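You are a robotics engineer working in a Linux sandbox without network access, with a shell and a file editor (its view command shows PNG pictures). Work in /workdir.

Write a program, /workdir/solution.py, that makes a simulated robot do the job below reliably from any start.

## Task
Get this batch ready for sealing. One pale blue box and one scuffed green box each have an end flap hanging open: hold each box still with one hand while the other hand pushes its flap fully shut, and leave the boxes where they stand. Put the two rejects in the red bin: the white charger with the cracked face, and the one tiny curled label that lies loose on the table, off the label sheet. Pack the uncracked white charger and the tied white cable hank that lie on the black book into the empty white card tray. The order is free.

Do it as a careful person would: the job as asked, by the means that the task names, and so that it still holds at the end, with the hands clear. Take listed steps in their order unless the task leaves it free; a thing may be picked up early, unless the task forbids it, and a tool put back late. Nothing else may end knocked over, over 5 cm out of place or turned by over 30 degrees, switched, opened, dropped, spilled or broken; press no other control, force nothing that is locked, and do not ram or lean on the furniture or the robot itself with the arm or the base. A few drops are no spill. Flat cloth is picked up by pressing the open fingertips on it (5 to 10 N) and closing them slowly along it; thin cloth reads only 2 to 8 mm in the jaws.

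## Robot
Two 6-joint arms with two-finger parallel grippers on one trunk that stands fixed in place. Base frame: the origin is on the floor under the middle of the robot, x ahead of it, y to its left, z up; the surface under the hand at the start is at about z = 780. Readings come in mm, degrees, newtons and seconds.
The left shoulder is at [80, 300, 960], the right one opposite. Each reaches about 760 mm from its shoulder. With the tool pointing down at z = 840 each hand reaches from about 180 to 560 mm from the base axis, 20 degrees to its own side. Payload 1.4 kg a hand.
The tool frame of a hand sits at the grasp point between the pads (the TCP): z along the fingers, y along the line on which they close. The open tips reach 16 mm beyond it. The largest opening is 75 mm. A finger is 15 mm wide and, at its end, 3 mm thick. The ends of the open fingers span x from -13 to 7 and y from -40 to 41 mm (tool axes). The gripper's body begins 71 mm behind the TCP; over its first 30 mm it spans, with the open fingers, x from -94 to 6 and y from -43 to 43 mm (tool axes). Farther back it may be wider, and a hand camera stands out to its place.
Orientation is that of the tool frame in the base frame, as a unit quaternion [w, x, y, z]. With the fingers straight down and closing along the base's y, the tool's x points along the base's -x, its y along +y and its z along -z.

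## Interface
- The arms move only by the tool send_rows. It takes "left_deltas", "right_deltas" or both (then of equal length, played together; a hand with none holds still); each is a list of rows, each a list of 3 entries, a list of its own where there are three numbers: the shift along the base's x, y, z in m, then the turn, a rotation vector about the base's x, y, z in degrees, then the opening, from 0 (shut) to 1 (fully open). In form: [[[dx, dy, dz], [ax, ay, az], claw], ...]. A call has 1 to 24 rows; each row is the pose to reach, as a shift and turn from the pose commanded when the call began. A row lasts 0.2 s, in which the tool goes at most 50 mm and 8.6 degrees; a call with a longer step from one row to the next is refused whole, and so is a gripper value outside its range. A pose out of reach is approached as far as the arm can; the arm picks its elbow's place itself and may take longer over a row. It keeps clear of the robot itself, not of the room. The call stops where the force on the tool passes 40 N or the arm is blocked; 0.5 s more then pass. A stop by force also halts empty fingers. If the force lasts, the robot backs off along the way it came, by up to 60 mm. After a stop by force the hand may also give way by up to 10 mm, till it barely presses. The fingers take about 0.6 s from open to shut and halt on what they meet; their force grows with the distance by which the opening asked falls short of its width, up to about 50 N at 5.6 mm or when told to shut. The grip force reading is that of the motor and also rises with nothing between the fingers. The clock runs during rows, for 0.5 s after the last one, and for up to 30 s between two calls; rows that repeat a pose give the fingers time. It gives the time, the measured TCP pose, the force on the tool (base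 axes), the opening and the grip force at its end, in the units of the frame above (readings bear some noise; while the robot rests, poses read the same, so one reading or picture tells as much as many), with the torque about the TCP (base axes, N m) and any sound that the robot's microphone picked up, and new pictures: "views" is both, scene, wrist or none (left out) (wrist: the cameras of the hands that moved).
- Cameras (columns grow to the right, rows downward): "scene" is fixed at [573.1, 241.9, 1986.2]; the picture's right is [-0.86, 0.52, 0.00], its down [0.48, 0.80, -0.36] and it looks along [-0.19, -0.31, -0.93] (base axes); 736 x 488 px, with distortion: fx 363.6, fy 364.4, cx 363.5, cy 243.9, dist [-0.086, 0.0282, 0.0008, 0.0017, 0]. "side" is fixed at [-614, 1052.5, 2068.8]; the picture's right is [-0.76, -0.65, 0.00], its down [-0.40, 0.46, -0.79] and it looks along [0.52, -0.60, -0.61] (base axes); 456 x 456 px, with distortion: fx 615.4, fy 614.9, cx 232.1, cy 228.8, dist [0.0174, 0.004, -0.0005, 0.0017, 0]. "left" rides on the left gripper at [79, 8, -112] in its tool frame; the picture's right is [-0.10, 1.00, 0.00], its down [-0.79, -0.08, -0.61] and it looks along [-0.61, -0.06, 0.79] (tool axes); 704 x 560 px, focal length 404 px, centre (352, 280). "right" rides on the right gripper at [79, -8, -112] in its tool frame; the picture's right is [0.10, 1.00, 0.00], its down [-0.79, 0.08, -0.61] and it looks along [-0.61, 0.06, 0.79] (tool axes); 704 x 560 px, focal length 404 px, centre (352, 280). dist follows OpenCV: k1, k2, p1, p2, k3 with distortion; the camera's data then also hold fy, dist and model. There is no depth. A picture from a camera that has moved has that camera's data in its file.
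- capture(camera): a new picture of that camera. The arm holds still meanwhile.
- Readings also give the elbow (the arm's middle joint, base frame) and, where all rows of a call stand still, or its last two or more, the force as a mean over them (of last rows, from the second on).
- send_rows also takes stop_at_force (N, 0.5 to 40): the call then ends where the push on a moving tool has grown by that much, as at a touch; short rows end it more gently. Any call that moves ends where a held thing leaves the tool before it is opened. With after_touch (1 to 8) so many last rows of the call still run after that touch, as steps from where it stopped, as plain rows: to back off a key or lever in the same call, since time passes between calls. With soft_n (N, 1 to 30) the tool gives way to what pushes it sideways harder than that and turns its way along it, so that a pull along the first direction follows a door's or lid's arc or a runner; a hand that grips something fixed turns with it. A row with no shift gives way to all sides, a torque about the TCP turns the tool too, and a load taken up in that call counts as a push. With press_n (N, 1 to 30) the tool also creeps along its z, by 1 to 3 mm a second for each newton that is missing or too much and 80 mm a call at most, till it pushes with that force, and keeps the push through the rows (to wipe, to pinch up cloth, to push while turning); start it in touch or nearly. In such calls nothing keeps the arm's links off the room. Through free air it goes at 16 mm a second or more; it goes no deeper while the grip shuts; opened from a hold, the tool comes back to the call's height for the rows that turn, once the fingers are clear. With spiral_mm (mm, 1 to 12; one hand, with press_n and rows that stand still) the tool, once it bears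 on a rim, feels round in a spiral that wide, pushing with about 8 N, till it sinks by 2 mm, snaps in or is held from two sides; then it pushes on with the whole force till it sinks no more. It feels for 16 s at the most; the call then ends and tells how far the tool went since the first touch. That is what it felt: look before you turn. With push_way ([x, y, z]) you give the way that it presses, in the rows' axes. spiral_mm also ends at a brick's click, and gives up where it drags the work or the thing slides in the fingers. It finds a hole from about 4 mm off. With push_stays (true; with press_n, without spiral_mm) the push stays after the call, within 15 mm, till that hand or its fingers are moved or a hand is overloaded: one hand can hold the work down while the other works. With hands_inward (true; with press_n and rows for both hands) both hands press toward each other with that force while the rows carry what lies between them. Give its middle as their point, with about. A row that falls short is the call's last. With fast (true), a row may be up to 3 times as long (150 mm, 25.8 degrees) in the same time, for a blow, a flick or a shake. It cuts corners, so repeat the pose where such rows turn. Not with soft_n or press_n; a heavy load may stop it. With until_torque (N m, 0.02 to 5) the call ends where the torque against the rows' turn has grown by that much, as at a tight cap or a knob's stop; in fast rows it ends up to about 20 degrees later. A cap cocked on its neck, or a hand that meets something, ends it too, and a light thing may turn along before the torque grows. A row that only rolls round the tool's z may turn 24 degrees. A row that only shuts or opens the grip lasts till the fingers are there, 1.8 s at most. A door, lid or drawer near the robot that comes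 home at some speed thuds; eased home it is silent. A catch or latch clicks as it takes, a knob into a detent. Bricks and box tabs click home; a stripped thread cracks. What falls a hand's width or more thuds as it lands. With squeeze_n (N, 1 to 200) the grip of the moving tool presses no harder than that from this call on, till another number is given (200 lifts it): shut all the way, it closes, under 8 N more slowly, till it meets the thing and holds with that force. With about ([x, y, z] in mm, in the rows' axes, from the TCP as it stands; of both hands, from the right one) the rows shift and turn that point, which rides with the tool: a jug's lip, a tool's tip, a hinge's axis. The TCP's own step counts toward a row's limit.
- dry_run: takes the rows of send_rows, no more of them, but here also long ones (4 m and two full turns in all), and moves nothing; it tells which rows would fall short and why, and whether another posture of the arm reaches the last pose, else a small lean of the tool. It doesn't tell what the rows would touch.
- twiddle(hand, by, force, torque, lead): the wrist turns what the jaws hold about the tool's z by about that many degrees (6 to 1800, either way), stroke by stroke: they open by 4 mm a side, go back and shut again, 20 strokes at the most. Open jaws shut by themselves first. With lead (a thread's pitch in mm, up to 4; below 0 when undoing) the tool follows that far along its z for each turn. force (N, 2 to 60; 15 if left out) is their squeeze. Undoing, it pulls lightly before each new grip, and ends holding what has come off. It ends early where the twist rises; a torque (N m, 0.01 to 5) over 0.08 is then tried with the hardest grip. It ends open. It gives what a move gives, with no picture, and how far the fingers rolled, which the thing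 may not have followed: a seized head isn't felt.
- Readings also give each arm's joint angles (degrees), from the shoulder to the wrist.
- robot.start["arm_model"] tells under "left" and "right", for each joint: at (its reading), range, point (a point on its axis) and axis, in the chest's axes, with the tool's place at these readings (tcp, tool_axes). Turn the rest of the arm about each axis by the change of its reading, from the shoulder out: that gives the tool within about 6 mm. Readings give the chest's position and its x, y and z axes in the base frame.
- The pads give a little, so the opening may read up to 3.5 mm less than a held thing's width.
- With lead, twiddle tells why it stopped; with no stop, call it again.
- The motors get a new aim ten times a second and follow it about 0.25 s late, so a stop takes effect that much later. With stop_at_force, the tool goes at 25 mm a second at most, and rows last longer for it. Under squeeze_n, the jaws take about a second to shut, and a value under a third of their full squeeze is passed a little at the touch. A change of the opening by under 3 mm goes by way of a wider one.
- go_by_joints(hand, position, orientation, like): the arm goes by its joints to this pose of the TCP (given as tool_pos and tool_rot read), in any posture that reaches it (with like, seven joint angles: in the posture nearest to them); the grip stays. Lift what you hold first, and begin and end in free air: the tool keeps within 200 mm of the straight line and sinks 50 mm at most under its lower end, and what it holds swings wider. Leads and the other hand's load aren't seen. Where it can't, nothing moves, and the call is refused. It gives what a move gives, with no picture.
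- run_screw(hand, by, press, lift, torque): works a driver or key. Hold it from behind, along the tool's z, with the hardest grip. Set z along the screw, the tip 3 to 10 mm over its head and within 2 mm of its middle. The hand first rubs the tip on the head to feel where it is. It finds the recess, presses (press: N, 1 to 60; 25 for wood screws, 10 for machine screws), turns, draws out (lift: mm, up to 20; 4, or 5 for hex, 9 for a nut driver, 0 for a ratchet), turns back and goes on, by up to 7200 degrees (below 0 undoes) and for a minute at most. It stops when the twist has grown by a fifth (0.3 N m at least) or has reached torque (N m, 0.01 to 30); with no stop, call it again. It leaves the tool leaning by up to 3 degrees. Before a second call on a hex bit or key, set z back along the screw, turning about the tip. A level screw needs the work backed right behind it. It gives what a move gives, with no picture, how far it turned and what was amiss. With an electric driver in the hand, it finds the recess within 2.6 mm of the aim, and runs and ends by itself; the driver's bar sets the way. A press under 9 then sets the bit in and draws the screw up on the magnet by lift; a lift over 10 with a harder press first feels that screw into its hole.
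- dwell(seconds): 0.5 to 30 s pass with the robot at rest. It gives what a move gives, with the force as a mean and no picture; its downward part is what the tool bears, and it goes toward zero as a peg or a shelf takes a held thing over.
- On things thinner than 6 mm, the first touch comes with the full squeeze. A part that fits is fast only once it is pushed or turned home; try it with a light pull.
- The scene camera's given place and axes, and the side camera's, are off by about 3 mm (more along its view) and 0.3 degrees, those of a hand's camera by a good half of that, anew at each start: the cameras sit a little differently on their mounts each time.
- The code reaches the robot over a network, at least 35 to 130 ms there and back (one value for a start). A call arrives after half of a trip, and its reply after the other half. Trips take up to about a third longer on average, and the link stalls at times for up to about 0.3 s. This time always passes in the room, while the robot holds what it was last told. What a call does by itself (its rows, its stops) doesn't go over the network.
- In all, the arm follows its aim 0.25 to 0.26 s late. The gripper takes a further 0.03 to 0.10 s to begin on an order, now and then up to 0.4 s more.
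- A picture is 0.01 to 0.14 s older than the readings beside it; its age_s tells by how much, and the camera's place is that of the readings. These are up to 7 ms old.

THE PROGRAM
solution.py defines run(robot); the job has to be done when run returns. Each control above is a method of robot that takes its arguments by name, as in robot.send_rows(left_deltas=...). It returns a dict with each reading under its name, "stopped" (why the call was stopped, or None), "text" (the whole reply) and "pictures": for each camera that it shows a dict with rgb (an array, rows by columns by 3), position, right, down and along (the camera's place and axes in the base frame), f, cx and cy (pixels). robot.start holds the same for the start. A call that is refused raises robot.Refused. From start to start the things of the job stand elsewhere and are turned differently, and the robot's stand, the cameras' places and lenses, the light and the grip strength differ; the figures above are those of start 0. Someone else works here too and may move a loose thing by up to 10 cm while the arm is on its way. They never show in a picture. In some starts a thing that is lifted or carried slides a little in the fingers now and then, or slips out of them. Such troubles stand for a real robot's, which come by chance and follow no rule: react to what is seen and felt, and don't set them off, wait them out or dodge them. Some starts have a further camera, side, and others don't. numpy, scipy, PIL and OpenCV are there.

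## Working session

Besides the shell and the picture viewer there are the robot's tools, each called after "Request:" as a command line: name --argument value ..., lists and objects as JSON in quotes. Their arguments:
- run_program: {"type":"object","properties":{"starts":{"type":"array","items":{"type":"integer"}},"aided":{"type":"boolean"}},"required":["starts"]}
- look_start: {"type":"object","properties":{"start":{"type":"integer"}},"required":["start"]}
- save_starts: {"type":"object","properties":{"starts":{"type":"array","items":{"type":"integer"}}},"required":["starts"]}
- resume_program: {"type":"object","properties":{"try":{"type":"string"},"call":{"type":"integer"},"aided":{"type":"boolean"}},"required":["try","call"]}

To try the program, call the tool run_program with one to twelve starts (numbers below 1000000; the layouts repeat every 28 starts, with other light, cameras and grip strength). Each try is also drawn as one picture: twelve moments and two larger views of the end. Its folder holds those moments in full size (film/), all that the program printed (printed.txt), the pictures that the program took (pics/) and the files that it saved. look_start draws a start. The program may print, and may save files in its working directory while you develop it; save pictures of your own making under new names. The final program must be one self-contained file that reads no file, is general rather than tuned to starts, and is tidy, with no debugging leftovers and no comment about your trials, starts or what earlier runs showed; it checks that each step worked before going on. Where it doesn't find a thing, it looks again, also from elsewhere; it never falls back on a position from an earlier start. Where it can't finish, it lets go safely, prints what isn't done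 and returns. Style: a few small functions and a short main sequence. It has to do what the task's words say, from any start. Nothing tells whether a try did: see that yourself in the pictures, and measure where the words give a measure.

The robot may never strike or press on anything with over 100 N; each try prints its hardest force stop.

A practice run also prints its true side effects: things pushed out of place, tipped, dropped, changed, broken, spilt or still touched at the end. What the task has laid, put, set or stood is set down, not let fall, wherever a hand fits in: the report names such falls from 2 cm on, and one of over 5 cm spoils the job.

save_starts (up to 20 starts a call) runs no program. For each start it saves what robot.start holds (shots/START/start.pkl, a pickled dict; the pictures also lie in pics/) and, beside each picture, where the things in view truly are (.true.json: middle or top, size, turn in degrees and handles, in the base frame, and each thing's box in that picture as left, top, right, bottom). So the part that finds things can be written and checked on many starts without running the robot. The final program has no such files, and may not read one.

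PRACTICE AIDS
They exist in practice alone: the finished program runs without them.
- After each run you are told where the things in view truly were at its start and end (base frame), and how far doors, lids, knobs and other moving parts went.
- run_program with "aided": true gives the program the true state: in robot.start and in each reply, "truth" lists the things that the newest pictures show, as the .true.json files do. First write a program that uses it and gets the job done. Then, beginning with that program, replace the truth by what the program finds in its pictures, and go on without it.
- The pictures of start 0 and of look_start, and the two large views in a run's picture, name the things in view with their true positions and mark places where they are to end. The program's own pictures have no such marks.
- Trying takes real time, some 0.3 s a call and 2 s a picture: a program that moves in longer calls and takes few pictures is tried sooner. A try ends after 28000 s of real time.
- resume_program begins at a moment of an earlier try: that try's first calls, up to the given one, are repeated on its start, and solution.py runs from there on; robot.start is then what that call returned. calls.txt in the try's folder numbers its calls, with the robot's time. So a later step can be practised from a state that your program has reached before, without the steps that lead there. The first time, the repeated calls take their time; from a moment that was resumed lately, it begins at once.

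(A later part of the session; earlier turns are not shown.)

View /workdir/m.png

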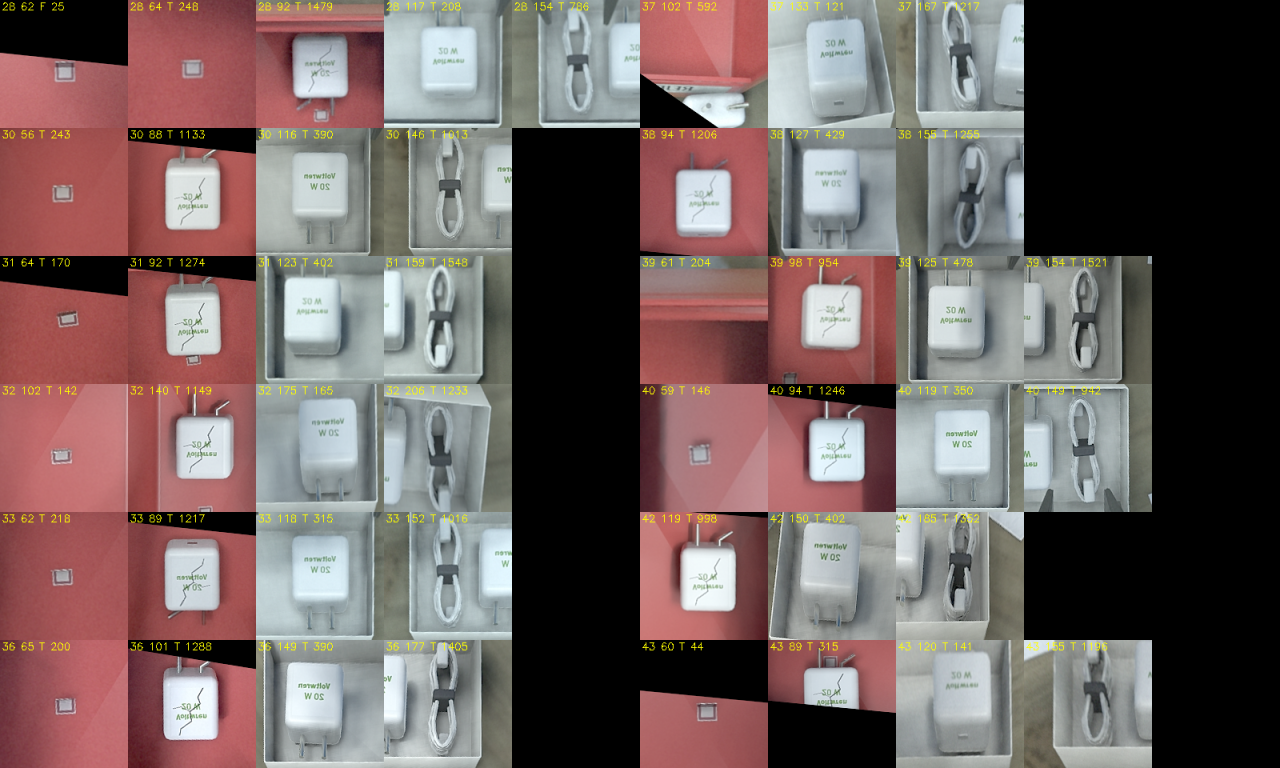

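```bash
cd /workdir; ls; ls dev; wc src/*.py; cat src/g_job.py
```

```text
dev
m.png
m0.png
m1.png
m2.png
m3.png
m4.png
pics
runs
shots
solution.py
src
src_v1
src_v2
src_v3
src_v4
start0
tab.py
aid.py
b1.py
b2.py
base0.py
c1.py
c2.py
c3.py
c4.py
c5.py
c6.py
c7.py
cal.py
cal2.py
col.py
ds.py
e1.py
e2.py
e3.py
e4.py
e5.py
e6.py
ed.py
errfit.py
errfit2.py
errs.pkl
f.txt
f1.py
fit0.py
h1.py
k1.py
k2.py
k3.py
k4.py
k5.py
k6.py
k7.py
kin.py
l1.py
lv.py
mk.sh
mont.py
o1.txt
o2.txt
p1.py
p2.py
p3.py
self.pkl
shape.py
shape2.py
sm.py
sol.py
t1.py
t2.py
t3.py
t4.py
t5.py
t6.py
t7.py
t8.py
t9.py
te.py
tp.py
tv.py
util.py
wrap.py
xh.py
  295  1688 11980 src/a_geo.py
  197  1213  9557 src/b_vis.py
  220  1337 11058 src/c_est.py
  309  2137 15720 src/d_plan.py
  169   850  7546 src/e_arm.py
  164   914  7429 src/f_find.py
  234  1086  9119 src/g_job.py
 1588  9225 72409 total
# ---------------------------------------------------------------- the jobs

def follow(plan, before, after):
    """A plan carried along with its thing from one place to another."""
    spin = rot('z', after[2] - before[2])
    return plan._replace(poses=[(spin @ (position - (*before[:2], 0)) + (*after[:2], 0), spin @ axes)
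                                for position, axes in plan.poses])


def approach(arm, name, planner):
    """Goes over a thing and looks, anew if it has moved; gives a plan that fits its place."""
    places = arm.world.places
    for _ in range(4):
        before, plan = places[name], planner()
        arm.travel(plan.poses[0], plan.width)
        if not sight(arm, name):
            search(arm, name)
        elif apart(before, places[name]) < 9:
            return follow(plan, before, places[name])
    raise Trouble('the %s does not show at one place' % name)


def close_in(arm, name, plan):
    """Comes down to just over a thing and aims once more."""
    before = arm.world.places[name]
    arm.way_down = plan.poses[:2]
    arm.move(plan.poses[:2], 10)
    arm.settle(plan.poses[1], 4)
    if not sight(arm, name, close=True) or apart(before, arm.world.places[name]) > 9:
        raise Trouble('the %s is no longer where it was' % name)
    return follow(plan, before, arm.world.places[name])


def lower(arm, plan):
    """Comes down the last part of a plan till the hand is held up; gives the height still to go."""
    arm.way_down = plan.poses
    for pose in plan.poses[2:]:
        if arm.creep(pose, -UP, 28, stop_at_force=22) > 6:
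            break
    return arm.pose[0][2] - plan.poses[-1][0][2]


def taken(arm, name, plan):
    """The thing as it sits in the shut jaws, squared and centred by them."""
    position, axes = arm.pose
    origin, own = (arm.world.point(name) - position) @ axes, axes.T @ rot('z', arm.world.places[name][2])
    across_jaws = own[:, 0]
    square = turn(np.degrees(np.cross(across_jaws, (0, np.sign(across_jaws[1]), 0))))
    middle = own[:, 2] * size(name)[2] / 2
    return Load(name, (origin + middle) * (1, 0, 1) - square @ middle, square @ own, plan)


def pick_up(arm, name, container):
    world = arm.world
    plan = approach(arm, name, lambda: plan_grasp(arm, name, tilt_for(world, arm.hand, container)))
    plan = close_in(arm, name, plan)
    if lower(arm, plan) > 6:
        raise Trouble('the fingers met something over the %s' % name)
    arm.grip(0, 2 if name == 'label' else 200)
    if abs(arm.width - GRIP_WIDTH[name]) > 9:
        arm.grip(plan.width)
        raise Trouble('the jaws did not close on the %s' % name)
    arm.load = taken(arm, name, plan)
    place = world.places.pop(name)
    arm.leave()
    if find(world, arm.look(), name, around(place, 30)):
        arm.load = None
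        raise Trouble('the %s stayed behind' % name)


def let_go(arm, width):
    (position, axes), load = arm.pose, arm.load
    arm.load = None
    arm.grip(width)
    arm.world.put(load.name, (*(position + axes @ load.origin)[:2], azimuth(axes @ load.axes[:, 0])))
    arm.leave()


def set_down(arm, container):
    plan = approach(arm, container, lambda: plan_set_down(arm, container))
    plan = close_in(arm, container, plan)
    if lower(arm, plan) > 13:
        search(arm, container)
        raise Trouble('the hand met something over the %s' % container)
    let_go(arm, plan.width)


def check_inside(arm, name, container):
    """Looks for a thing in its container, from where the hand is and then from a better place."""
    world = arm.world
    if not lies_there(world, arm.look(), name):
        arm.travel(plan_view(arm, world.point(name)), 75)
        if not lies_there(world, arm.look(), name):
            del world.places[name]
            raise Trouble('the %s does not show in the %s' % (name, container))


def put_back(arm):
    """Sets what a hand still holds down where it was taken."""
    plan = arm.load.plan
    arm.travel(plan.poses[0])
    arm.move(plan.poses[:2], 10)
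    lower(arm, plan)
    let_go(arm, plan.width)


def carry(arm, name, container):
    world = arm.world
    for thing in (container,) if arm.load else (container, name):
        if thing not in world.places:
            search(arm, thing)
    if not world.holds(container, name):
        if not arm.load:
            pick_up(arm, name, container)
        set_down(arm, container)
    check_inside(arm, name, container)


def room_for(arm, plan):
    return swept(arm, plan.poses[:2] + plan.poses[2::4], plan.width)


def roles(arms, name):
    """The arm that pushes a flap, and the room that it leaves to the one that holds the box."""
    options = []
    for pusher, hold_first in itertools.product(arms, (False, True)):
        holder = pusher.other
        with suppress(Trouble):
            spared = room_for(holder, plan_hold(holder, name)) if hold_first else None
            push = plan_push(pusher, name, spared)
            hold = plan_hold(holder, name, room_for(pusher, push))
            options.append((push.cost + hold.cost, pusher, room_for(holder, hold)))
    if not options:
        raise Trouble('the two hands do not fit at the %s' % name)
    return min(options, key=lambda option: option[0])[1:]


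def hold_down(arm, name, other):
    """Presses on a box's top and keeps the push."""
    _, (position, axes), beyond = close_in(arm, name, approach(arm, name, lambda: plan_hold(arm, name, other))).poses
    touch = position - HOVER * UP, axes
    arm.press(touch, beyond)
    if abs(arm.pose[0][2] - touch[0][2]) > 8 or arm.reply[arm.hand + '_ft_force'][2] < 5 or not arm.preload:
        raise Trouble('the %s hand does not bear on the %s' % (arm.hand, name))


def push_home(arm, name, plan):
    """Pushes a flap along its arc till the box holds the fingers up, and draws back."""
    inward = rot('z', arm.world.places[name][2])[:, 1]
    for part in np.array_split(range(2, len(plan.poses)), 5):
        if not arm.other.preload:
            raise Trouble('the %s is no longer held' % name)
        arm.move([plan.poses[i] for i in part], 5)
    position, axes = plan.poses[-1]
    short = arm.creep((position + 6 * inward, axes), inward, 25)
    arm.settle((position - 15 * inward + 5 * UP, axes), 9)
    arm.leave()
    if short > 10:
        raise Trouble('the flap of the %s did not go home' % name)


def shut_flap(arms, name):
    world = arms[0].world
    if name not in world.places:
        search(arms[0], name)
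    park(*arms)
    pusher, spared = roles(arms, name)
    holder = pusher.other
    plan = approach(pusher, name, lambda: plan_push(pusher, name, spared))
    before = world.places[name]
    hold_down(holder, name, room_for(pusher, plan))
    if apart(before, world.places[name]) > 9:
        raise Trouble('the %s has moved' % name)
    push_home(pusher, name, close_in(pusher, name, follow(plan, before, world.places[name])))
    world.flaps[name] = 0
    world.forget(world.slot[name], .95)
    shut = shows_shut(world, pusher.look(), name)
    holder.leave()
    if not shut:
        world.flaps[name] = HANGING
        raise Trouble('the flap of the %s does not show shut' % name)


def attempt(arms, job, *arguments):
    """Tries a job a few times, and ends with empty hands; tells what went wrong, if it failed."""
    for _ in range(4):
        try:
            return job(*arguments)
        except (Trouble, arms[0].robot.Refused) as trouble:
            reason = trouble
        for arm in sorted(arms, key=lambda arm: arm.preload is not None):
            with suppress(Trouble):
                arm.leave()
        if isinstance(reason, Missing):
            break
    for arm in arms:
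        if arm.load:
            with suppress(Trouble):
                put_back(arm)
    return reason


def get_to_know(robot, left, right):
    """Clears the view, finds the things and learns the arms' errors."""
    world = left.world
    for arm in (left, right):
        arm.rise(95)
    park(left, right)
    picture = overview(robot, world)
    first = survey(left)
    for name in ('charger', 'hank') * ('book' in world.places):
        find(world, first, name, around(world.places['book'], 130))
    find(world, picture, 'cracked charger', TABLE_AREA)
    park(left)
    survey(right)


def run(robot):
    world = World()
    arms = left, right = Arm(robot, world, 'left'), Arm(robot, world, 'right')
    left.other, right.other = right, left
    get_to_know(robot, left, right)
    jobs = {'bin the label': (carry, right, 'label', 'bin'),
            'bin the cracked charger': (carry, right, 'cracked charger', 'bin'),
            'pack the charger': (carry, left, 'charger', 'tray'),
            'pack the hank': (carry, left, 'hank', 'tray'),
            'shut the blue box': (shut_flap, arms, 'blue box'),
            'shut the green box': (shut_flap, arms, 'green box')}
    undone = dict.fromkeys(jobs, 'not begun')
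    for _ in range(2):
        undone = {task: reason for task in undone if (reason := attempt(arms, *jobs[task]))}
    park(left, right)
    for task, reason in undone.items():
        print('Not done: %s, since %s.' % (task, reason))
```

```bash
cd /workdir; cat src/f_find.py; cat src/e_arm.py
```

```text
# ---------------------------------------------------------------- finding

TABLE_AREA = np.array([(220, -740, -190), (820, 640, 190)])
SURVEY = {'left': (('book', 0), ('tray', -40), ('green box', 30), ('blue box', -20)),
          'right': (('blue box', 30), ('green box', -30), ('cracked charger', 40), ('bin', -20))}
RESTS_ON = {'charger': ('book', 'tray'), 'hank': ('book', 'tray'), 'cracked charger': ('bin',), 'label': ('bin',)}
# The likeness from which a thing counts as seen, and under which a container counts as gone.
SEEN = {'blue box': .42, 'green box': .42, 'blue stack': .3, 'green stack': .3, 'book': .42, 'sheet': .42,
        'tray': .45, 'bin': .6, 'charger': .48, 'cracked charger': .48, 'hank': .38, 'label': .3}
GONE = {'tray': .28, 'bin': .6}


def apart(a, b):
    """How far two places differ, a degree counting like a millimetre."""
    return max(norm(a[:2] - b[:2]), abs(wrap(a[2] - b[2])))


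def may_lie_on(name, under):
    return under in RESTS_ON.get(name, ())


def best_place(world, picture, name, area):
    """Where in an area a thing shows best, off the other things, and how well."""
    def allowed(points):
        if name in FLAPS:
            return np.max([norm(points - root(hand)[:2]) for hand in SIDE], 0) < 735
        others = [other for other in world.places if other != name and not may_lie_on(name, other)
                  and not may_lie_on(other, name)]
        return np.all([points[:, 0] > 200] + [world.beside(other, points) > 3 for other in others], 0)

    if name == 'bin':
        return locate_bin(picture, area)
    if name in FLAPS and name in world.places:
        area = np.c_[area[:, :2], around(world.places[name], 0, min(np.ptp(area[:, 2]) / 2, 60))[:, 2]]
    place, score = locate(picture, name, area, partial(world.support, name), world.flaps.get(name, 0), allowed)
    if name in world.places and name not in ONE_WAY:
        place[2] = world.places[name][2] + wrap(place[2] - world.places[name][2], 180)
    return place, score


def find(world, picture, name, area, strictness=1.):
    """Takes a thing's place from a picture; tells whether it shows there."""
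    place, score = best_place(world, picture, name, area)
    seen = score > strictness * SEEN[name]
    if seen:
        world.put(name, place)
    return seen


def in_place(world, picture, name):
    """Whether a landmark shows where it stood. Where it clearly shows better, it gets its new place."""
    known = world.places[name]
    there = best_place(world, picture, name, around(known, 7, 4))[1]
    place, score = best_place(world, picture, name, around(known, 120, 45))
    moved = apart(place, known) > 8 and score > max(SEEN[name], there + (.05 if name == 'bin' else .12))
    if moved:
        world.put(name, place)
    world.forget(world.slot[name], .98)
    return not moved and there > GONE.get(name, -1)


def scene_picture(robot, world):
    """A picture of the scene camera, its pose corrected, and that pose for any error."""
    picture = Picture(robot.capture(camera='scene')['pictures']['scene'])
    picture.tones -= table_tone([picture])
    position, axes = picture.position, picture.axes

    def aim(error):
        return position + error[3:], turn(error[:3]) @ axes

    picture.position, picture.axes = aim(world.state[world.slot['scene']])
    return picture, aim


def overview(robot, world):
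    """Finds the larger things in a picture of the scene camera."""
    picture, aim = scene_picture(robot, world)
    for name in ('blue box', 'green box', 'blue stack', 'green stack', 'book', 'sheet', 'tray', 'bin'):
        find(world, picture, name, TABLE_AREA)
    world.observe(picture, 'scene', aim)
    return picture


def survey(arm):
    """Looks at the landmarks from several sides, to learn the arm's errors and its camera's."""
    world, shots = arm.world, []
    for name, twist in SURVEY[arm.hand]:
        if name in world.places:
            with suppress(Trouble):
                arm.travel(plan_view(arm, world.point(name), twist), 75)
            shots.append((arm.capture(), arm.reading, name))
    mean = copy.copy(shots[0][0])
    mean.tones = np.mean([picture.tones for picture, *_ in shots], 0)
    arm.eye = arm.eye[0] + mount_shift(arm.hand, mean), arm.eye[1]
    for picture, reading, _ in shots:
        world.observe(picture, arm.hand, arm.frame(picture, reading))
    arm.zero = table_tone([picture for picture, *_ in shots])
    for picture, _, name in shots:
        picture.tones -= arm.zero
        if name in LANDMARKS:
            in_place(world, picture, name)
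    return shots[0][0]


def sight(arm, name, close=False):
    """Looks from where the hand is and updates a thing's place; tells whether it shows."""
    world = arm.world
    if name not in LANDMARKS:
        picture, place = arm.look(), world.places[name]
        return find(world, picture, name, *((around(place, 20, 25), .7) if close else (around(place, 120), 1)))
    picture = arm.capture()
    aim = arm.frame(picture, arm.reading)
    steady = arm.other.preload is not None or in_place(world, picture, name)
    world.observe(picture, arm.hand, aim)
    return steady


def hints(arm, name):
    """Points to look at for a thing: where it was, what the scene camera shows, then all over."""
    world = arm.world
    if name in world.places:
        yield world.places[name][:2]
    if name in ('charger', 'hank') and 'book' in world.places:
        yield from world.point('book', grid([0], (-55, 55), [0]))[:, :2]
    park(arm, arm.other)
    picture = scene_picture(arm.robot, world)[0]
    if name == 'label':
        others = set(world.places) - {name}
        yield from [point for point in specks(picture, TABLE_AREA)
                    if not any(world.beside(other, point[None])[0] < 8 for other in others)][:6]
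    else:
        yield best_place(world, picture, name, TABLE_AREA)[0][:2]
    yield from grid((380, 560), np.arange(550, -250, -180) * SIDE[arm.hand])


def search(arm, name):
    """Finds a thing anew. The bin is too large for a hand's camera to show both its ends."""
    if name == 'bin':
        park(arm, arm.other)
        if find(arm.world, scene_picture(arm.robot, arm.world)[0], name, TABLE_AREA):
            return
    for point in hints(arm, name):
        with suppress(Trouble):
            arm.travel(plan_view(arm, np.r_[point, TABLE]), 75)
            if find(arm.world, arm.look(), name, around(point, 130)):
                return
    raise Missing('the %s was not found' % name)


def lies_there(world, picture, name):
    """Whether something stands out from the even floor of the tray or the bin where a thing should lie."""
    xs, ys = (span(max(half + 4, 20), 1) for half in size(name)[:2])
    tones = picture.at(world.point(name, grid(xs, ys, [size(name)[2] / 2]))).reshape(len(xs), len(ys), 3)
    return np.sum(norm(tones - gaussian_filter(tones, (3, 3, 0))) > .15) > 30


def shows_shut(world, picture, name):
    """Whether a box's colour covers its end up to the top, and nothing of the table before it."""
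    half_x, half_y, top = size(name)
    rows = [(-half_y - 7, 0)] + [(-half_y, z) for z in np.linspace(top / 2, top - 5, 4)]
    tones = picture.at(world.point(name, [grid(span(half_x - 10, 3), [y], [z]) for y, z in rows]))
    alike = match(tones, np.array(SHAPES[name][0].colour))
    coloured = (alike > .2).sum(1) > (alike <= .2).sum(1)
    return coloured[1:].all() and not coloured[0]
# ---------------------------------------------------------------- moving

class Arm:
    """One arm with its camera. It is given true poses and sends the rows that lead there."""

    def __init__(self, robot, world, hand):
        self.robot, self.world, self.hand = robot, world, hand
        self.other, self.load, self.opening, self.zero = None, None, 75, np.zeros(3)
        self.way_down, self.preload, self.berth = [], None, 2
        self.note(robot.start)
        picture, (position, axes) = Picture(robot.start['pictures'][hand]), self.reading
        self.eye = (picture.position - position) @ axes, axes.T @ picture.axes
        self.seen_from = self.reading

    def note(self, reply):
        w, x, y, z = reply[self.hand + '_tool_rot']
        self.reading = np.array(reply[self.hand + '_tool_pos']), Rotation.from_quat([x, y, z, w]).as_matrix()
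        self.width, self.reply = reply[self.hand + '_width'], reply

    @property
    def pose(self):
        return self.world.true_pose(self.hand, self.reading)

    def coords(self, pose):
        return arm_coords(self.hand, *self.world.reading(self.hand, pose))

    def posed(self, coords):
        return self.world.true_pose(self.hand, arm_pose(self.hand, coords))

    def send(self, poses, step=45, **options):
        """Goes through poses in rows no longer than step; tells why it was stopped, if it was.

        A stop ends the pressing of both arms.
        """
        path = [self.reading]
        for pose in poses:
            (position, axes), goal = path[-1], self.world.reading(self.hand, pose)
            shift, spin = goal[0] - position, turn_between(axes, goal[1])
            count = int(max(norm(shift) / step, norm(spin) / 8)) + 1
            path += [(position + shift * k / count, turn(spin * k / count) @ axes) for k in range(1, count + 1)]
        for first in range(0, len(path) - 1, 24):
            position, axes = path[first]
            rows = [[((p - position) / 1000).tolist(), turn_between(axes, a).tolist(), self.opening / 75]
                    for p, a in path[first + 1:first + 25]]
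            reply = self.robot.send_rows(**{self.hand + '_deltas': rows}, **options)
            self.note(reply)
            self.other.note(reply)
            self.check_load()
            if 'the other arm' in reply['text']:
                self.berth = self.other.berth = min(self.berth + 4, 18)
            if reply['stopped'] or 'out of reach' in reply['text']:
                self.preload = self.other.preload = None
                return reply['stopped'] or 'out of reach'
        return None

    def check_load(self):
        if self.load and self.width < GRIP_WIDTH[self.load.name] - 8:
            name, self.load = self.load.name, None
            self.world.put(name, (*self.pose[0][:2], 0))
            raise Trouble('the %s slipped from the fingers' % name)

    def move(self, poses, step=45):
        """Goes through free air; tells whether the arm reached all the poses."""
        stopped = self.send(poses, step)
        if stopped and stopped != 'out of reach':
            raise Trouble('the %s hand was stopped: %s' % (self.hand, stopped))
        return not stopped

    def settle(self, pose, tolerance):
        """Works off what friction and sag leave between the hand and a pose in free air."""
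        for _ in range(6):
            miss = max(norm(self.pose[0] - pose[0]), norm(turn_between(self.pose[1], pose[1])))
            if miss < tolerance or not self.move([pose], 20):
                break
        if norm(self.pose[0] - pose[0]) > 20:
            raise Trouble('the %s hand does not get there' % self.hand)

    def creep(self, pose, way, give, **options):
        """Goes on to a pose along a way till the hand lags by give; tells how far it stays short.

        Once the hand bears on something, it only pushes straight on.
        """
        lag, limit = 0, np.inf
        for _ in range(5):
            short = way @ (pose[0] - self.pose[0])
            step = np.clip(short, 0, limit)
            position, axes = self.pose if lag > 7 else (pose[0] - short * way, pose[1])
            stopped = self.send([(position + step * way, axes)], 4.5, **options)
            miss = pose[0] - self.pose[0]
            lag, limit = lag + step - short + way @ miss + 15 * bool(stopped), 8
            if lag > give or (way @ miss < 1.8 and (lag > 7 or norm(np.cross(way, miss)) < 1.8)):
                break
        return way @ miss

    def travel(self, goal, opening=None):
        """Goes over everything to a pose. An empty hand takes the given opening on the way."""
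        self.leave()
        if opening is not None and not self.load:
            self.opening = opening
        for _ in range(3):
            if self.move(zip(*plan_route(self, goal, max(self.width, self.opening)))):
                return self.settle(goal, 6)
        if norm(self.pose[0] - goal[0]) > 20:
            raise Trouble('the %s hand does not get there' % self.hand)

    def press(self, touch, beyond):
        """Bears on what it touches in one pose by asking for one beyond it, till it leaves."""
        self.preload = touch[0] - beyond[0], touch[1] @ inverse(beyond[1])
        self.move([touch, beyond, beyond], 5)

    def leave(self):
        """Eases off and goes back up the way that the hand came down."""
        if self.preload:
            (shift, spin), self.preload = self.preload, None
            self.move([(self.pose[0] + shift, spin @ self.pose[1])], 6)
        if self.way_down:
            top, *lower = self.way_down
            self.move([pose for pose in lower[::-1] if pose[0][2] > self.pose[0][2]] + [top], 8)
            self.way_down = []
            self.settle(top, 10)

    def grip(self, opening, squeeze=200):
        self.opening = opening
        self.send([self.pose], squeeze_n=squeeze)

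    def rise(self, height):
        position, axes = self.pose
        self.move([self.posed(within_reach(self.coords((position + height * UP, axes))))], 15)

    def park(self):
        goal = self.posed((80 * SIDE[self.hand], 270, 190, 10, 0, 0))
        if norm(goal[0] - self.pose[0]) > 30:
            self.travel(goal)

    def capture(self):
        """A picture in the tool frame."""
        picture = Picture(self.robot.capture(camera=self.hand)['pictures'][self.hand])
        picture.position, picture.axes = self.eye
        picture.tones -= self.zero
        return picture

    def frame(self, picture, reading):
        """Sets a picture into the room, the hand blanked out; gives its camera's pose for any error."""
        def aim(error):
            position, axes = corrected(self.hand, reading, error)
            return position + axes @ self.eye[0], axes @ self.eye[1]

        picture.position, picture.axes = self.eye
        for hull in hand_hulls(self.width):
            picture.blank(hull, 4)
        if self.load:
            picture.blank(corners(self.load), 14)
        self.world.arm_moved(self.hand, self.seen_from, reading)
        self.seen_from = reading
        picture.position, picture.axes = aim(self.world.state[self.world.slot[self.hand]])
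        return aim

    def look(self):
        """A new picture, after learning from the landmarks in it."""
        picture = self.capture()
        self.world.observe(picture, self.hand, self.frame(picture, self.reading))
        return picture


def park(*arms):
    """Takes the arms out to their sides, whichever can go first."""
    for arm in arms * 2:
        with suppress(Trouble):
            arm.park()
```

```bash
cd /workdir; cat src/a_geo.py; cat src/b_vis.py
```

```text
"""Shuts two box flaps, bins two rejects and packs a tray.

Lengths are in mm and angles in degrees. A pose is a pair (position, rotation matrix); a
thing's place is (x, y, yaw). Things are found by matching block models to the pictures, and
the same matches correct the arms' readings, so all plans are made in true poses.
"""
import copy
import itertools
from collections import namedtuple
from contextlib import suppress
from functools import partial

import cv2
import numpy as np
from scipy.ndimage import gaussian_filter
from scipy.spatial import cKDTree
from scipy.spatial.transform import Rotation

TABLE = 780.
UP = np.array([0., 0., 1.])
SIDE = {'left': 1, 'right': -1}


class Trouble(Exception):
    """A step did not work; its job may be tried again."""


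class Missing(Trouble):
    """A thing shows nowhere."""


# ---------------------------------------------------------------- geometry

def rot(axes, *angles):
    """Rotation matrices for turns about successive, moving axes."""
    angles = np.stack(np.broadcast_arrays(*angles), -1).astype(float)
    matrices = Rotation.from_euler(axes.upper(), angles.reshape(-1, len(axes)), degrees=True)
    return matrices.as_matrix().reshape(angles.shape[:-1] + (3, 3))


def turn(vector):
    return Rotation.from_rotvec(vector, degrees=True).as_matrix()


def inverse(axes):
    return np.swapaxes(axes, -1, -2)


def turn_between(a, b):
    return Rotation.from_matrix(b @ inverse(a)).as_rotvec(degrees=True)


def apply(matrices, vectors):
    return (matrices @ np.asarray(vectors, float)[..., None])[..., 0]


def wrap(angle, period=360):
    return (angle + period / 2) % period - period / 2


def norm(vectors):
    return np.linalg.norm(vectors, axis=-1)


def grid(*axes):
    return np.stack(np.meshgrid(*axes, indexing='ij'), -1).reshape(-1, len(axes)).astype(float)


def span(limit, step):
    count = int(limit / step + 1e-6)
    return np.arange(-count, count + 1) * float(step)


def azimuth(vector):
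    return np.degrees(np.arctan2(vector[..., 1], vector[..., 0]))


# ---------------------------------------------------------------- the things, as blocks

# Tones are (brightness, blueness, redness). A colour gives weights under which it stands out
# by about 1, its tone beside the table's, and how far that tone may stray.
WHITE = (.9, 1.5, 0), (.6, .21, -.05), (1.1, .2, .2)
BLACK = (-.5, 3.2, 0), (-.5, .23, -.06), (.7, .2, .2)
BLUE = (.25, 1.25, -1.9), (.6, .35, -.2), (1.5, .25, .15)
GREEN = (.2, -1.3, -1.5), (.3, -.42, -.26), (1.5, .35, .2)
RED = (0, 0, 1.3), (-.3, -.2, .8), (1.5, .5, .5)
PINK = (-.7, 0, 2.5), (0, .1, .25), (1.5, .4, .4)

Block = namedtuple('Block', 'centre half axes colour dip rounding', defaults=[0, .01])
Flap = namedtuple('Flap', 'hinge length sense colour tab')


def block(x, y, z, colour=None, hinge=(0, 0, 0), angle=0):
    """A block over the given ranges (one number: from -n to n), turned about a hinge along x."""
    low, high = np.array([(-r, r) if np.isscalar(r) else r for r in (x, y, z)], float).T
    axes = rot('x', angle)
    return Block(hinge + axes @ ((low + high) / 2), (high - low) / 2, axes, colour)


def placed(blocks, place, base=TABLE):
    axes = rot('z', place[2])
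    return [b._replace(centre=axes @ b.centre + (*place[:2], base), axes=axes @ b.axes) for b in blocks]


def strand(a, b):
    return placed([block(norm(b - a) / 2, 2, (2, 14), WHITE)], (*(a + b) / 2, azimuth(b - a)), 0)[0]


def label_half(sense, angle):
    def piece(x, y, colour):
        return block(x, sorted(sense * np.array(y)), 0, colour, (0, 0, 0), angle)
    return [piece(6, (0, 9), WHITE), piece(5, (7, 8), PINK),
            piece((-5, -4), (0, 8), PINK), piece((4, 5), (0, 8), PINK)]


CHARGER = block(22.8, 25.7, (.2, 25.8), WHITE)._replace(rounding=5)
PINS = block(10.5, 44, (12, 14))
BIN_WALLS = [block(72, (-114, 110), (0, 4)), block(74, (104, 114), (0, 125)), block(72, (-114, -110), (0, 65)),
             *[block(x, (-115, 110), (0, 125)) for x in ((-74, -70), (70, 74))],
             *[block(x, (-117, -112), (0, 125)) for x in ((-74, -58), (58, 74))]]
SHAPES = {
    'blue box': [block(41.5, 66.5, (0, 61), BLUE)],
    'green box': [block(58.5, 75.5, (1.5, 35), GREEN), block(58.5, (-44.5, -4.5), (35, 35), WHITE)],
    'blue stack': [block(89, 67, (0, 122), BLUE)],
    'green stack': [block(58.5, 75.5, (0, 72), GREEN)],
    'book': [block(74.4, 105.2, (1.5, 12.6), BLACK)],
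    'sheet': [block(70, 98.5, (0, .4), WHITE)],
    'tray': [block(54.5, 61, (0, 27), WHITE)],
    'bin': [block(73, 115, (0, 125), RED)._replace(dip=60)],
    'charger': [CHARGER],
    'cracked charger': [CHARGER],
    'hank': [strand(side * a, side * b) for side in grid((-1, 1), (-1, 1))
             for a, b in (((6, 6), (9.7, 25)), ((9.7, 25), (2.5, 42)))],
    'label': label_half(1, 0) + label_half(-1, -64),
}
FLAPS = {'blue box': Flap((0, -66.5, 0), 60, 1, WHITE, 13),
         'green box': Flap((0, -75.5, 34.5), 33.7, -1, GREEN, 0)}
HANGING = 50.
# Things that do not look the same after half a turn.
ONE_WAY = (*FLAPS, 'label')
GRIP_WIDTH = {'charger': 46, 'cracked charger': 46, 'hank': 18, 'label': 12}
SUPPORTS = {'book': 13, 'tray': 2, 'bin': 4}
# What the hands keep clear of, where that differs from what the cameras see.
SOLIDS = {
    'blue stack': [block(99, 77, (0, 125))],
    'green stack': [block(67, 84, (0, 76))],
    'book': [block(75, 105, (-20, 8))],
    'tray': [block(x, 67, (-20, 27)) for x in ((-60, -52), (52, 60))]
            + [block(60, y, (-20, 27)) for y in ((-67, -59), (59, 67))],
    'bin': [wall._replace(half=wall.half + (3, 3, 0)) for wall in BIN_WALLS[1:]],
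    'charger': [CHARGER, PINS],
    'cracked charger': [CHARGER, PINS],
    'hank': [block(11, 43, (1, 15))],
    'label': [],
    'sheet': [],
}
ROOM = [block(2000, 2000, (0, TABLE - 5)), block((-100, 180), 430, (TABLE, 900))]


def shape(name, flap_angle=HANGING):
    if name not in FLAPS or flap_angle < 1:
        return SHAPES[name]
    hinge, length, sense, colour, tab = FLAPS[name]
    half, hung = SHAPES[name][0].half[0] - 1.5, (colour, hinge, sense * flap_angle)
    flap = [block(half, .3, sorted((0, sense * length)), *hung)]
    return SHAPES[name] + flap + [block(half - 2, (0, tab), (length, length), *hung)] * (tab > 0)


def size(name):
    """Half width, half length and height of a thing."""
    return np.max([abs(b.centre) + abs(b.axes) @ b.half for b in SHAPES[name]], 0)


def distance(points, b):
    """Signed distance of points from a block."""
    over = abs((points - b.centre) @ b.axes) - b.half
    return norm(np.maximum(over, 0)) + np.minimum(over.max(-1), 0)


def edges(b, spacing):
    """Short pieces of a block's edges: middle, half of the piece, and the two faces' normals."""
    pieces = []
    for k, s, t in itertools.product(range(3), (-1, 1), (-1, 1)):
        along, one, two = np.roll(np.eye(3), -k, 0) * [[1], [s], [t]]
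        count = int(np.ceil(2 * b.half[k] / spacing)) if b.half[k] > 2 else 0
        for i in range(count):
            middle = (one + two + along * ((2 * i + 1) / count - 1)) * b.half
            middle[2] -= b.dip * ((k, s, t) == (0, -1, 1))
            pieces.append((middle, along * b.half / count, one, two))
    return np.array(pieces).transpose(1, 0, 2)


def hidden(points, eye, b):
    """Whether a block lies between the eye and each point."""
    start = (eye - b.centre) @ b.axes
    ray = (points - eye) @ b.axes + 1e-9
    cuts = (np.array([-1, 1])[:, None, None] * np.maximum(b.half - 1, .01) - start) / ray
    enter, leave = cuts.min(0).max(-1), cuts.max(0).min(-1)
    return (enter < leave) & (enter < .99) & (leave > 0)


# ---------------------------------------------------------------- the arms

DOWN = np.diag([-1., 1., -1.])
WRIST = np.array([-44.2, 0., -166.1])
TIP = np.array([2., 0., 16.])
UPPER_ARM, FOREARM, NECK = 264., 252.2, 74.
# How the joints give, in N mm a degree, from the shoulder out.
STIFFNESS = (1400, 1400, 1400, 210, 175, 175)


def root(hand):
    return np.array([60., 300. * SIDE[hand], 960.])


def facing(heading, tilt=0, lean=0):
    """The tool's axes when it points down, is tilted toward a heading and leans along its jaws."""
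    return rot('zxy', heading, lean, -np.asarray(tilt)) @ DOWN


def arm_coords(hand, position, axes):
    """The wrist's bearing, radius and height, then its pitch, yaw and roll."""
    wrist = position + axes @ WRIST - root(hand)
    bearing = azimuth(wrist)
    angles = Rotation.from_matrix(rot('z', -bearing) @ axes @ DOWN).as_euler('YXZ', degrees=True)
    return np.concatenate([np.stack([bearing, norm(wrist[..., :2]), wrist[..., 2]], -1),
                           angles * (-1, 1, 1)], -1)


def arm_pose(hand, coords):
    bearing, radius, height, pitch, yaw, roll = np.asarray(coords, float).T
    axes = rot('z', bearing) @ rot('yxz', -pitch, yaw, roll) @ DOWN
    wrist = apply(rot('z', bearing), np.stack([radius, 0 * radius, height], -1))
    return root(hand) + wrist - axes @ WRIST, axes


def arm_plane(coords):
    """Distance from shoulder to neck, and the slopes of upper arm and forearm from upright."""
    pitch = np.radians(coords[..., 3])
    out, up = coords[..., 1] - 20 - NECK * np.sin(pitch), coords[..., 2] + NECK * np.cos(pitch)
    reach = np.hypot(out, up)
    bend = np.arccos(np.clip((reach ** 2 - UPPER_ARM ** 2 - FOREARM ** 2) / (2 * UPPER_ARM * FOREARM), -1, 1))
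    upper = np.arctan2(out, up) - np.arctan2(FOREARM * np.sin(bend), UPPER_ARM + FOREARM * np.cos(bend))
    return reach, np.degrees(upper), np.degrees(upper + bend)


def slack(coords):
    """How far, in degrees or mm, the arm stays from its nearest limit."""
    reach, upper, fore = arm_plane(coords)
    return np.min([512 - reach, 150 - (fore - upper), 87 - abs(166.2 - coords[..., 3] - fore),
                   85 - abs(coords[..., 4]), 116 - abs(coords[..., 5]), 110 - abs(coords[..., 0])], 0)


def joint_lines(hand, position, axes):
    """A point on each joint's axis, and that axis, from the shoulder out."""
    coords = arm_coords(hand, position, axes)
    plane = rot('z', coords[..., 0])
    neck = plane @ rot('y', -coords[..., 3])
    shoulder, wrist = root(hand) + 20 * plane[..., 0], position + axes @ WRIST
    elbow = shoulder + UPPER_ARM * (plane @ rot('y', arm_plane(coords)[1]))[..., 2]
    return [(root(hand), UP), (shoulder, plane[..., 1]), (elbow, plane[..., 1]),
            (wrist + NECK * neck[..., 2], plane[..., 1]), (wrist, neck[..., 0]), (wrist, axes[..., 2])]


def swung(pose, lines):
    """A pose after turns about lines, each a point and a rotation vector, from the shoulder out."""
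    position, axes = pose
    for point, vector in reversed(lines):
        spin = turn(vector)
        position, axes = point + apply(spin, position - point), spin @ axes
    return position, axes


def pressing(hand, pose, force):
    """The pose to ask for so that the soft joints press the fingertips straight down in this one."""
    tip = pose[0] + pose[1] @ TIP
    return swung(pose, [(point, axis * (np.cross(tip - point, -force * UP) * axis).sum(-1, keepdims=True) / stiffness)
                        for (point, axis), stiffness in zip(joint_lines(hand, *pose), STIFFNESS)])


def finger_sections(depths):
    """Rear edge, front edge and thickness of a finger at these depths along the tool's z."""
    return zip(depths, np.interp(depths, (-55, -25, 0, 16), (-95, -44, -18, -4)),
               np.full(len(depths), 6.), np.interp(depths, (-55, -25, -3, 16), (26, 15.5, 6.5, 3.3)))


def hand_hulls(width):
    """Corners of the convex parts of the hand that its own camera sees."""
    fingers = [np.array([(x, side * (width / 2 + y), z) for z, *xs, thick in finger_sections(depths)
                         for x in xs for y in (0, thick)])
               for depths in ((17, -10), (-10, -55)) for side in (-1, 1)]
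    return fingers + [grid((-95, 6), (-width / 2 - 26, width / 2 + 26), (-55, -70)),
                      grid((-95, 7), (-46, 46), (-62, -100))]


# ---------------------------------------------------------------- pictures

class Picture:
    """A picture as (brightness, blueness, redness) with its camera's pose and lens."""

    def __init__(self, data):
        self.position = np.array(data['position'], float)
        self.axes = np.array([data[k] for k in ('right', 'down', 'along')], float).T
        self.focal = np.array([data['f'], data.get('fy', data['f'])])
        self.centre = np.array([data['cx'], data['cy']])
        self.dist = data.get('dist', np.zeros(5))
        red, green, blue = np.log(data['rgb'].astype(np.float32) + 10).transpose(2, 0, 1)
        tones = np.dstack([(red + green + blue) / 3, blue - (red + green) / 2, red - green])
        self.tones = cv2.GaussianBlur(tones, (0, 0), .6)

    def project(self, points):
        seen = (points - self.position) @ self.axes
        depth = np.maximum(seen[..., 2], 1e-3)
        x, y = np.clip(seen[..., 0] / depth, -2, 2), np.clip(seen[..., 1] / depth, -2, 2)
        k1, k2, p1, p2, k3 = self.dist
        r = x * x + y * y
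        gain = 1 + r * (k1 + r * (k2 + r * k3)) + 2 * (p1 * y + p2 * x)
        return self.centre + self.focal * np.stack([x * gain + p2 * r, y * gain + p1 * r], -1)

    def sample(self, pixels):
        """Tones at these pixels; nan where the picture shows nothing."""
        flat = pixels.reshape(-1, 2).astype(np.float32) - .5
        sheet = np.resize(flat, (len(flat) // 2048 + 1, 2048, 2))
        tones = cv2.remap(self.tones, sheet, None, cv2.INTER_LINEAR, borderValue=(np.nan,) * 3)
        return tones.reshape(-1, 3)[:len(flat)].reshape(pixels.shape[:-1] + (3,))

    def at(self, points):
        return self.sample(self.project(points))

    def blank(self, points, margin):
        """Blanks out the part of the picture that these points cover."""
        hull = cv2.convexHull(self.project(points).astype(np.int32))
        mask = cv2.fillConvexPoly(np.zeros(self.tones.shape[:2], np.uint8), hull, 1)
        self.tones[cv2.polylines(mask, [hull], True, 1, 2 * margin) > 0] = np.nan

    def pixel_size(self, point):
        return norm(point - self.position) / self.focal[0]


def table_tone(pictures):
    """The tone that bare table has in these pictures of one camera."""
    points = grid(np.arange(300, 900, 8), span(450, 8), [TABLE])
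    tones = np.concatenate([picture.at(points) for picture in pictures])
    tones = tones[np.isfinite(tones[:, 0])]
    return np.median(tones[tones[:, 1] < np.percentile(tones[:, 1], 60)], 0)


def match(tones, colour):
    return np.exp(-(((tones - colour[..., 1, :]) / colour[..., 2, :]) ** 2).sum(-1))


def probes(blocks, gap):
    """Points just inside and outside the blocks' free edges, normals as long as the rounding, colour."""
    found = []
    for b in blocks:
        middle, piece, one, two = edges(b, np.sqrt(blocks[0].half[:2].max()) * 2)
        keep = abs(piece @ b.axes[2]) < .99 * norm(piece)
        for other in blocks:
            if not np.allclose(other.axes, b.axes):
                keep &= distance(middle @ b.axes.T + b.centre, other) > other.half[0] / 20
        inner = middle - (one + two) * np.minimum(gap, b.half)
        outer = middle + (one + two) * gap
        turned = np.stack([inner, outer, one * b.rounding, two * b.rounding], 1) @ b.axes.T
        turned[:, :2] += b.centre
        found.append(np.concatenate([turned, np.tile(b.colour, (len(middle), 1, 1))], 1)[keep])
    return np.concatenate(found)


def likeness(picture, pairs, places, base):
    """How well, up to 1, the outline of a thing shows at each of these places."""
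    (inner, outer, one, two), colour = pairs[:, :4].transpose(1, 0, 2), pairs[:, 4:]
    axes = rot('z', places[:, 2])
    origin = np.c_[places[:, :2], np.broadcast_to(base, len(places))][:, None]
    sight = (picture.position - origin) @ axes - (inner + outer) / 2
    a, b = ((sight * normal).sum(-1, keepdims=True) for normal in (one, two))
    outline, rounded = (a * b < 0)[..., 0], (abs(b) * one + abs(a) * two) / np.hypot(a, b) - one - two
    within, without = (picture.at((p + rounded) @ inverse(axes) + origin) for p in (inner, outer))
    shows = np.tanh(2.5 * ((within - without) * colour[:, 0]).sum(-1)) * (.4 + .6 * match(within, colour))
    return (np.nan_to_num(shows, nan=.15) * outline).sum(1) / outline.sum(1)


def climb(score, seeds, steps, rounds=3):
    """Moves each seed to its best neighbour a few times; gives seeds and scores, best first."""
    moves = grid(*[(0, -1, 1)] * len(steps)) * steps
    for _ in range(rounds):
        tried = seeds[:, None] + moves
        scores = score(tried.reshape(-1, len(steps))).reshape(len(seeds), -1)
        seeds = tried[np.arange(len(seeds)), scores.argmax(1)]
    order = np.argsort(-scores.max(1))
    return seeds[order], scores.max(1)[order]


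def around(place, reach, swing=180):
    """An area: the lowest and the highest x, y and yaw."""
    return np.r_[place, 0][:3] + np.outer((-1, 1), (reach, reach, swing))


def inside(area, places):
    return ((area[0] <= places) & (places <= area[1])).all(-1)


def ticks(area, *steps):
    """Evenly spaced values along each of an area's axes."""
    return [(low + high) / 2 + span((high - low) / 2, step) for low, high, step in zip(*area, steps)]


def spots(picture, name, area, base, step):
    """The likeliest middles of a thing in an area: where its colour stands out."""
    xs, ys = ticks(area, step, step)
    points = grid(xs, ys, [0])
    points[:, 2] = base(points) + size(name)[2] / 2
    colour, tones = np.array(SHAPES[name][0].colour), picture.at(points)
    tone = np.tanh(3 * tones @ colour[0] * match(tones, colour)).reshape(len(xs), len(ys))
    shown = np.isfinite(tone)

    def blurred(width):
        weight = gaussian_filter(shown.astype(float), width / step)
        return gaussian_filter(np.nan_to_num(tone), width / step) / np.maximum(weight, .05)

    width = np.sqrt(size(name)[:2].prod())
    return points[np.argsort((blurred(1.5 * width) - blurred(.5 * width)).ravel()), :2]


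def locate(picture, name, area, base, flap_angle, allowed):
    """The best place for a thing in an area, and its likeness there."""
    blocks, radius = shape(name, flap_angle), norm(size(name)[:2])
    finest = picture.pixel_size(np.r_[area.mean(0)[:2], TABLE])
    gap = max(np.sqrt(size(name)[:2].min()) * .9, finest)

    def score(places):
        return np.where(inside(area, places), likeness(picture, pairs, places, base(places)), -1)

    middles = spots(picture, name, area, base, gap)
    middles = middles[allowed(middles)][:3000 if name == 'hank' else 600]
    yaws = ticks(area, gap, gap, np.degrees(1.5 * gap / radius))[2]
    yaws = yaws[(yaws < yaws[0] + 180) | (name in ONE_WAY)]
    places = np.c_[np.repeat(middles, len(yaws), 0), np.tile(yaws, len(middles))]
    if not len(places):
        return area.mean(0), 0
    pairs = probes(blocks, gap)
    scores = np.concatenate([score(part) for part in np.array_split(places, len(places) // 2000 + 1)])
    seeds = places[np.argsort(-scores)[:300]]
    for count, part in ((100, .6), (30, .35), (8, .2), (1, .1)):
        pairs = probes(blocks, max(gap * part, finest))
        seeds, scores = climb(score, seeds, np.array([1, 1, np.degrees(1 / radius)]) * gap * part * .7)
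        distinct = np.sort(np.unique((seeds / (gap, gap, 30)).round(), axis=0, return_index=True)[1])
        seeds, scores = seeds[distinct[:count]], scores[distinct[:count]]
    return seeds[0], scores[0]


def locate_bin(picture, area):
    """The place in an area at which the bin's walls cover just what is red, and how well they do."""
    xs, ys = ticks(area + [[-300], [300]], 4, 4)
    points = grid(xs, ys, [TABLE + 60])
    red = np.nan_to_num(np.clip((picture.at(points)[:, 2] - .3) * 8, -1, 1))
    walls = np.array([b.centre + b.half * grid(*[(-1, 1)] * 3) for b in BIN_WALLS])

    def cover(place):
        rays = walls @ rot('z', place[2]).T + (*place[:2], TABLE) - picture.position
        cast = picture.position + rays * (TABLE + 60 - picture.position[2]) / np.minimum(rays[..., 2:], -5)
        mask = np.zeros((len(xs), len(ys)), np.uint8)
        for wall in ((cast - points[0])[..., 1::-1] * 4).astype(np.int32, order='C'):
            cv2.fillConvexPoly(mask, cv2.convexHull(wall), 1, shift=4)
        return red[mask.ravel() > 0].sum() / max(red[red > 0].sum(), 1000)

    def score(places):
        return np.array([cover(place) if inside(area, place) else -1 for place in places])

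    x, y = np.median(points[red == red.max(), :2], 0)
    seeds = np.unique(np.clip(grid(x + span(50, 50), y + span(50, 50), ticks(area, 4, 4, 20)[2]), *area), axis=0)
    seeds = seeds[np.argsort(-score(seeds))]
    for step, count in ((16, 12), (8, 6), (4, 3), (2, 2)):
        seeds, scores = climb(score, seeds[:count], np.array([1, 1, .5]) * step)
    return seeds[0], scores[0]


def specks(picture, area):
    """Small pale spots on bare table, the clearest first."""
    points = grid(*ticks(area, 2, 2), [TABLE + 2])
    pale = np.nan_to_num(picture.at(points) @ (1, 1, 1))
    points, pale = points[pale > .1], pale[pale > .1]
    for offset in apply(rot('z', np.arange(0, 360, 30)), (16, 0, 0)):
        around = np.nan_to_num(picture.at(points + offset), nan=1)
        keep = (pale - around @ (1, 1, 1) > .15) & (norm(around[:, 1:]) < .13)
        points, pale = points[keep], pale[keep]
    found = []
    for point in points[np.argsort(-pale), :2]:
        if all(norm(point - other) > 20 for other in found):
            found.append(point)
    return found
```

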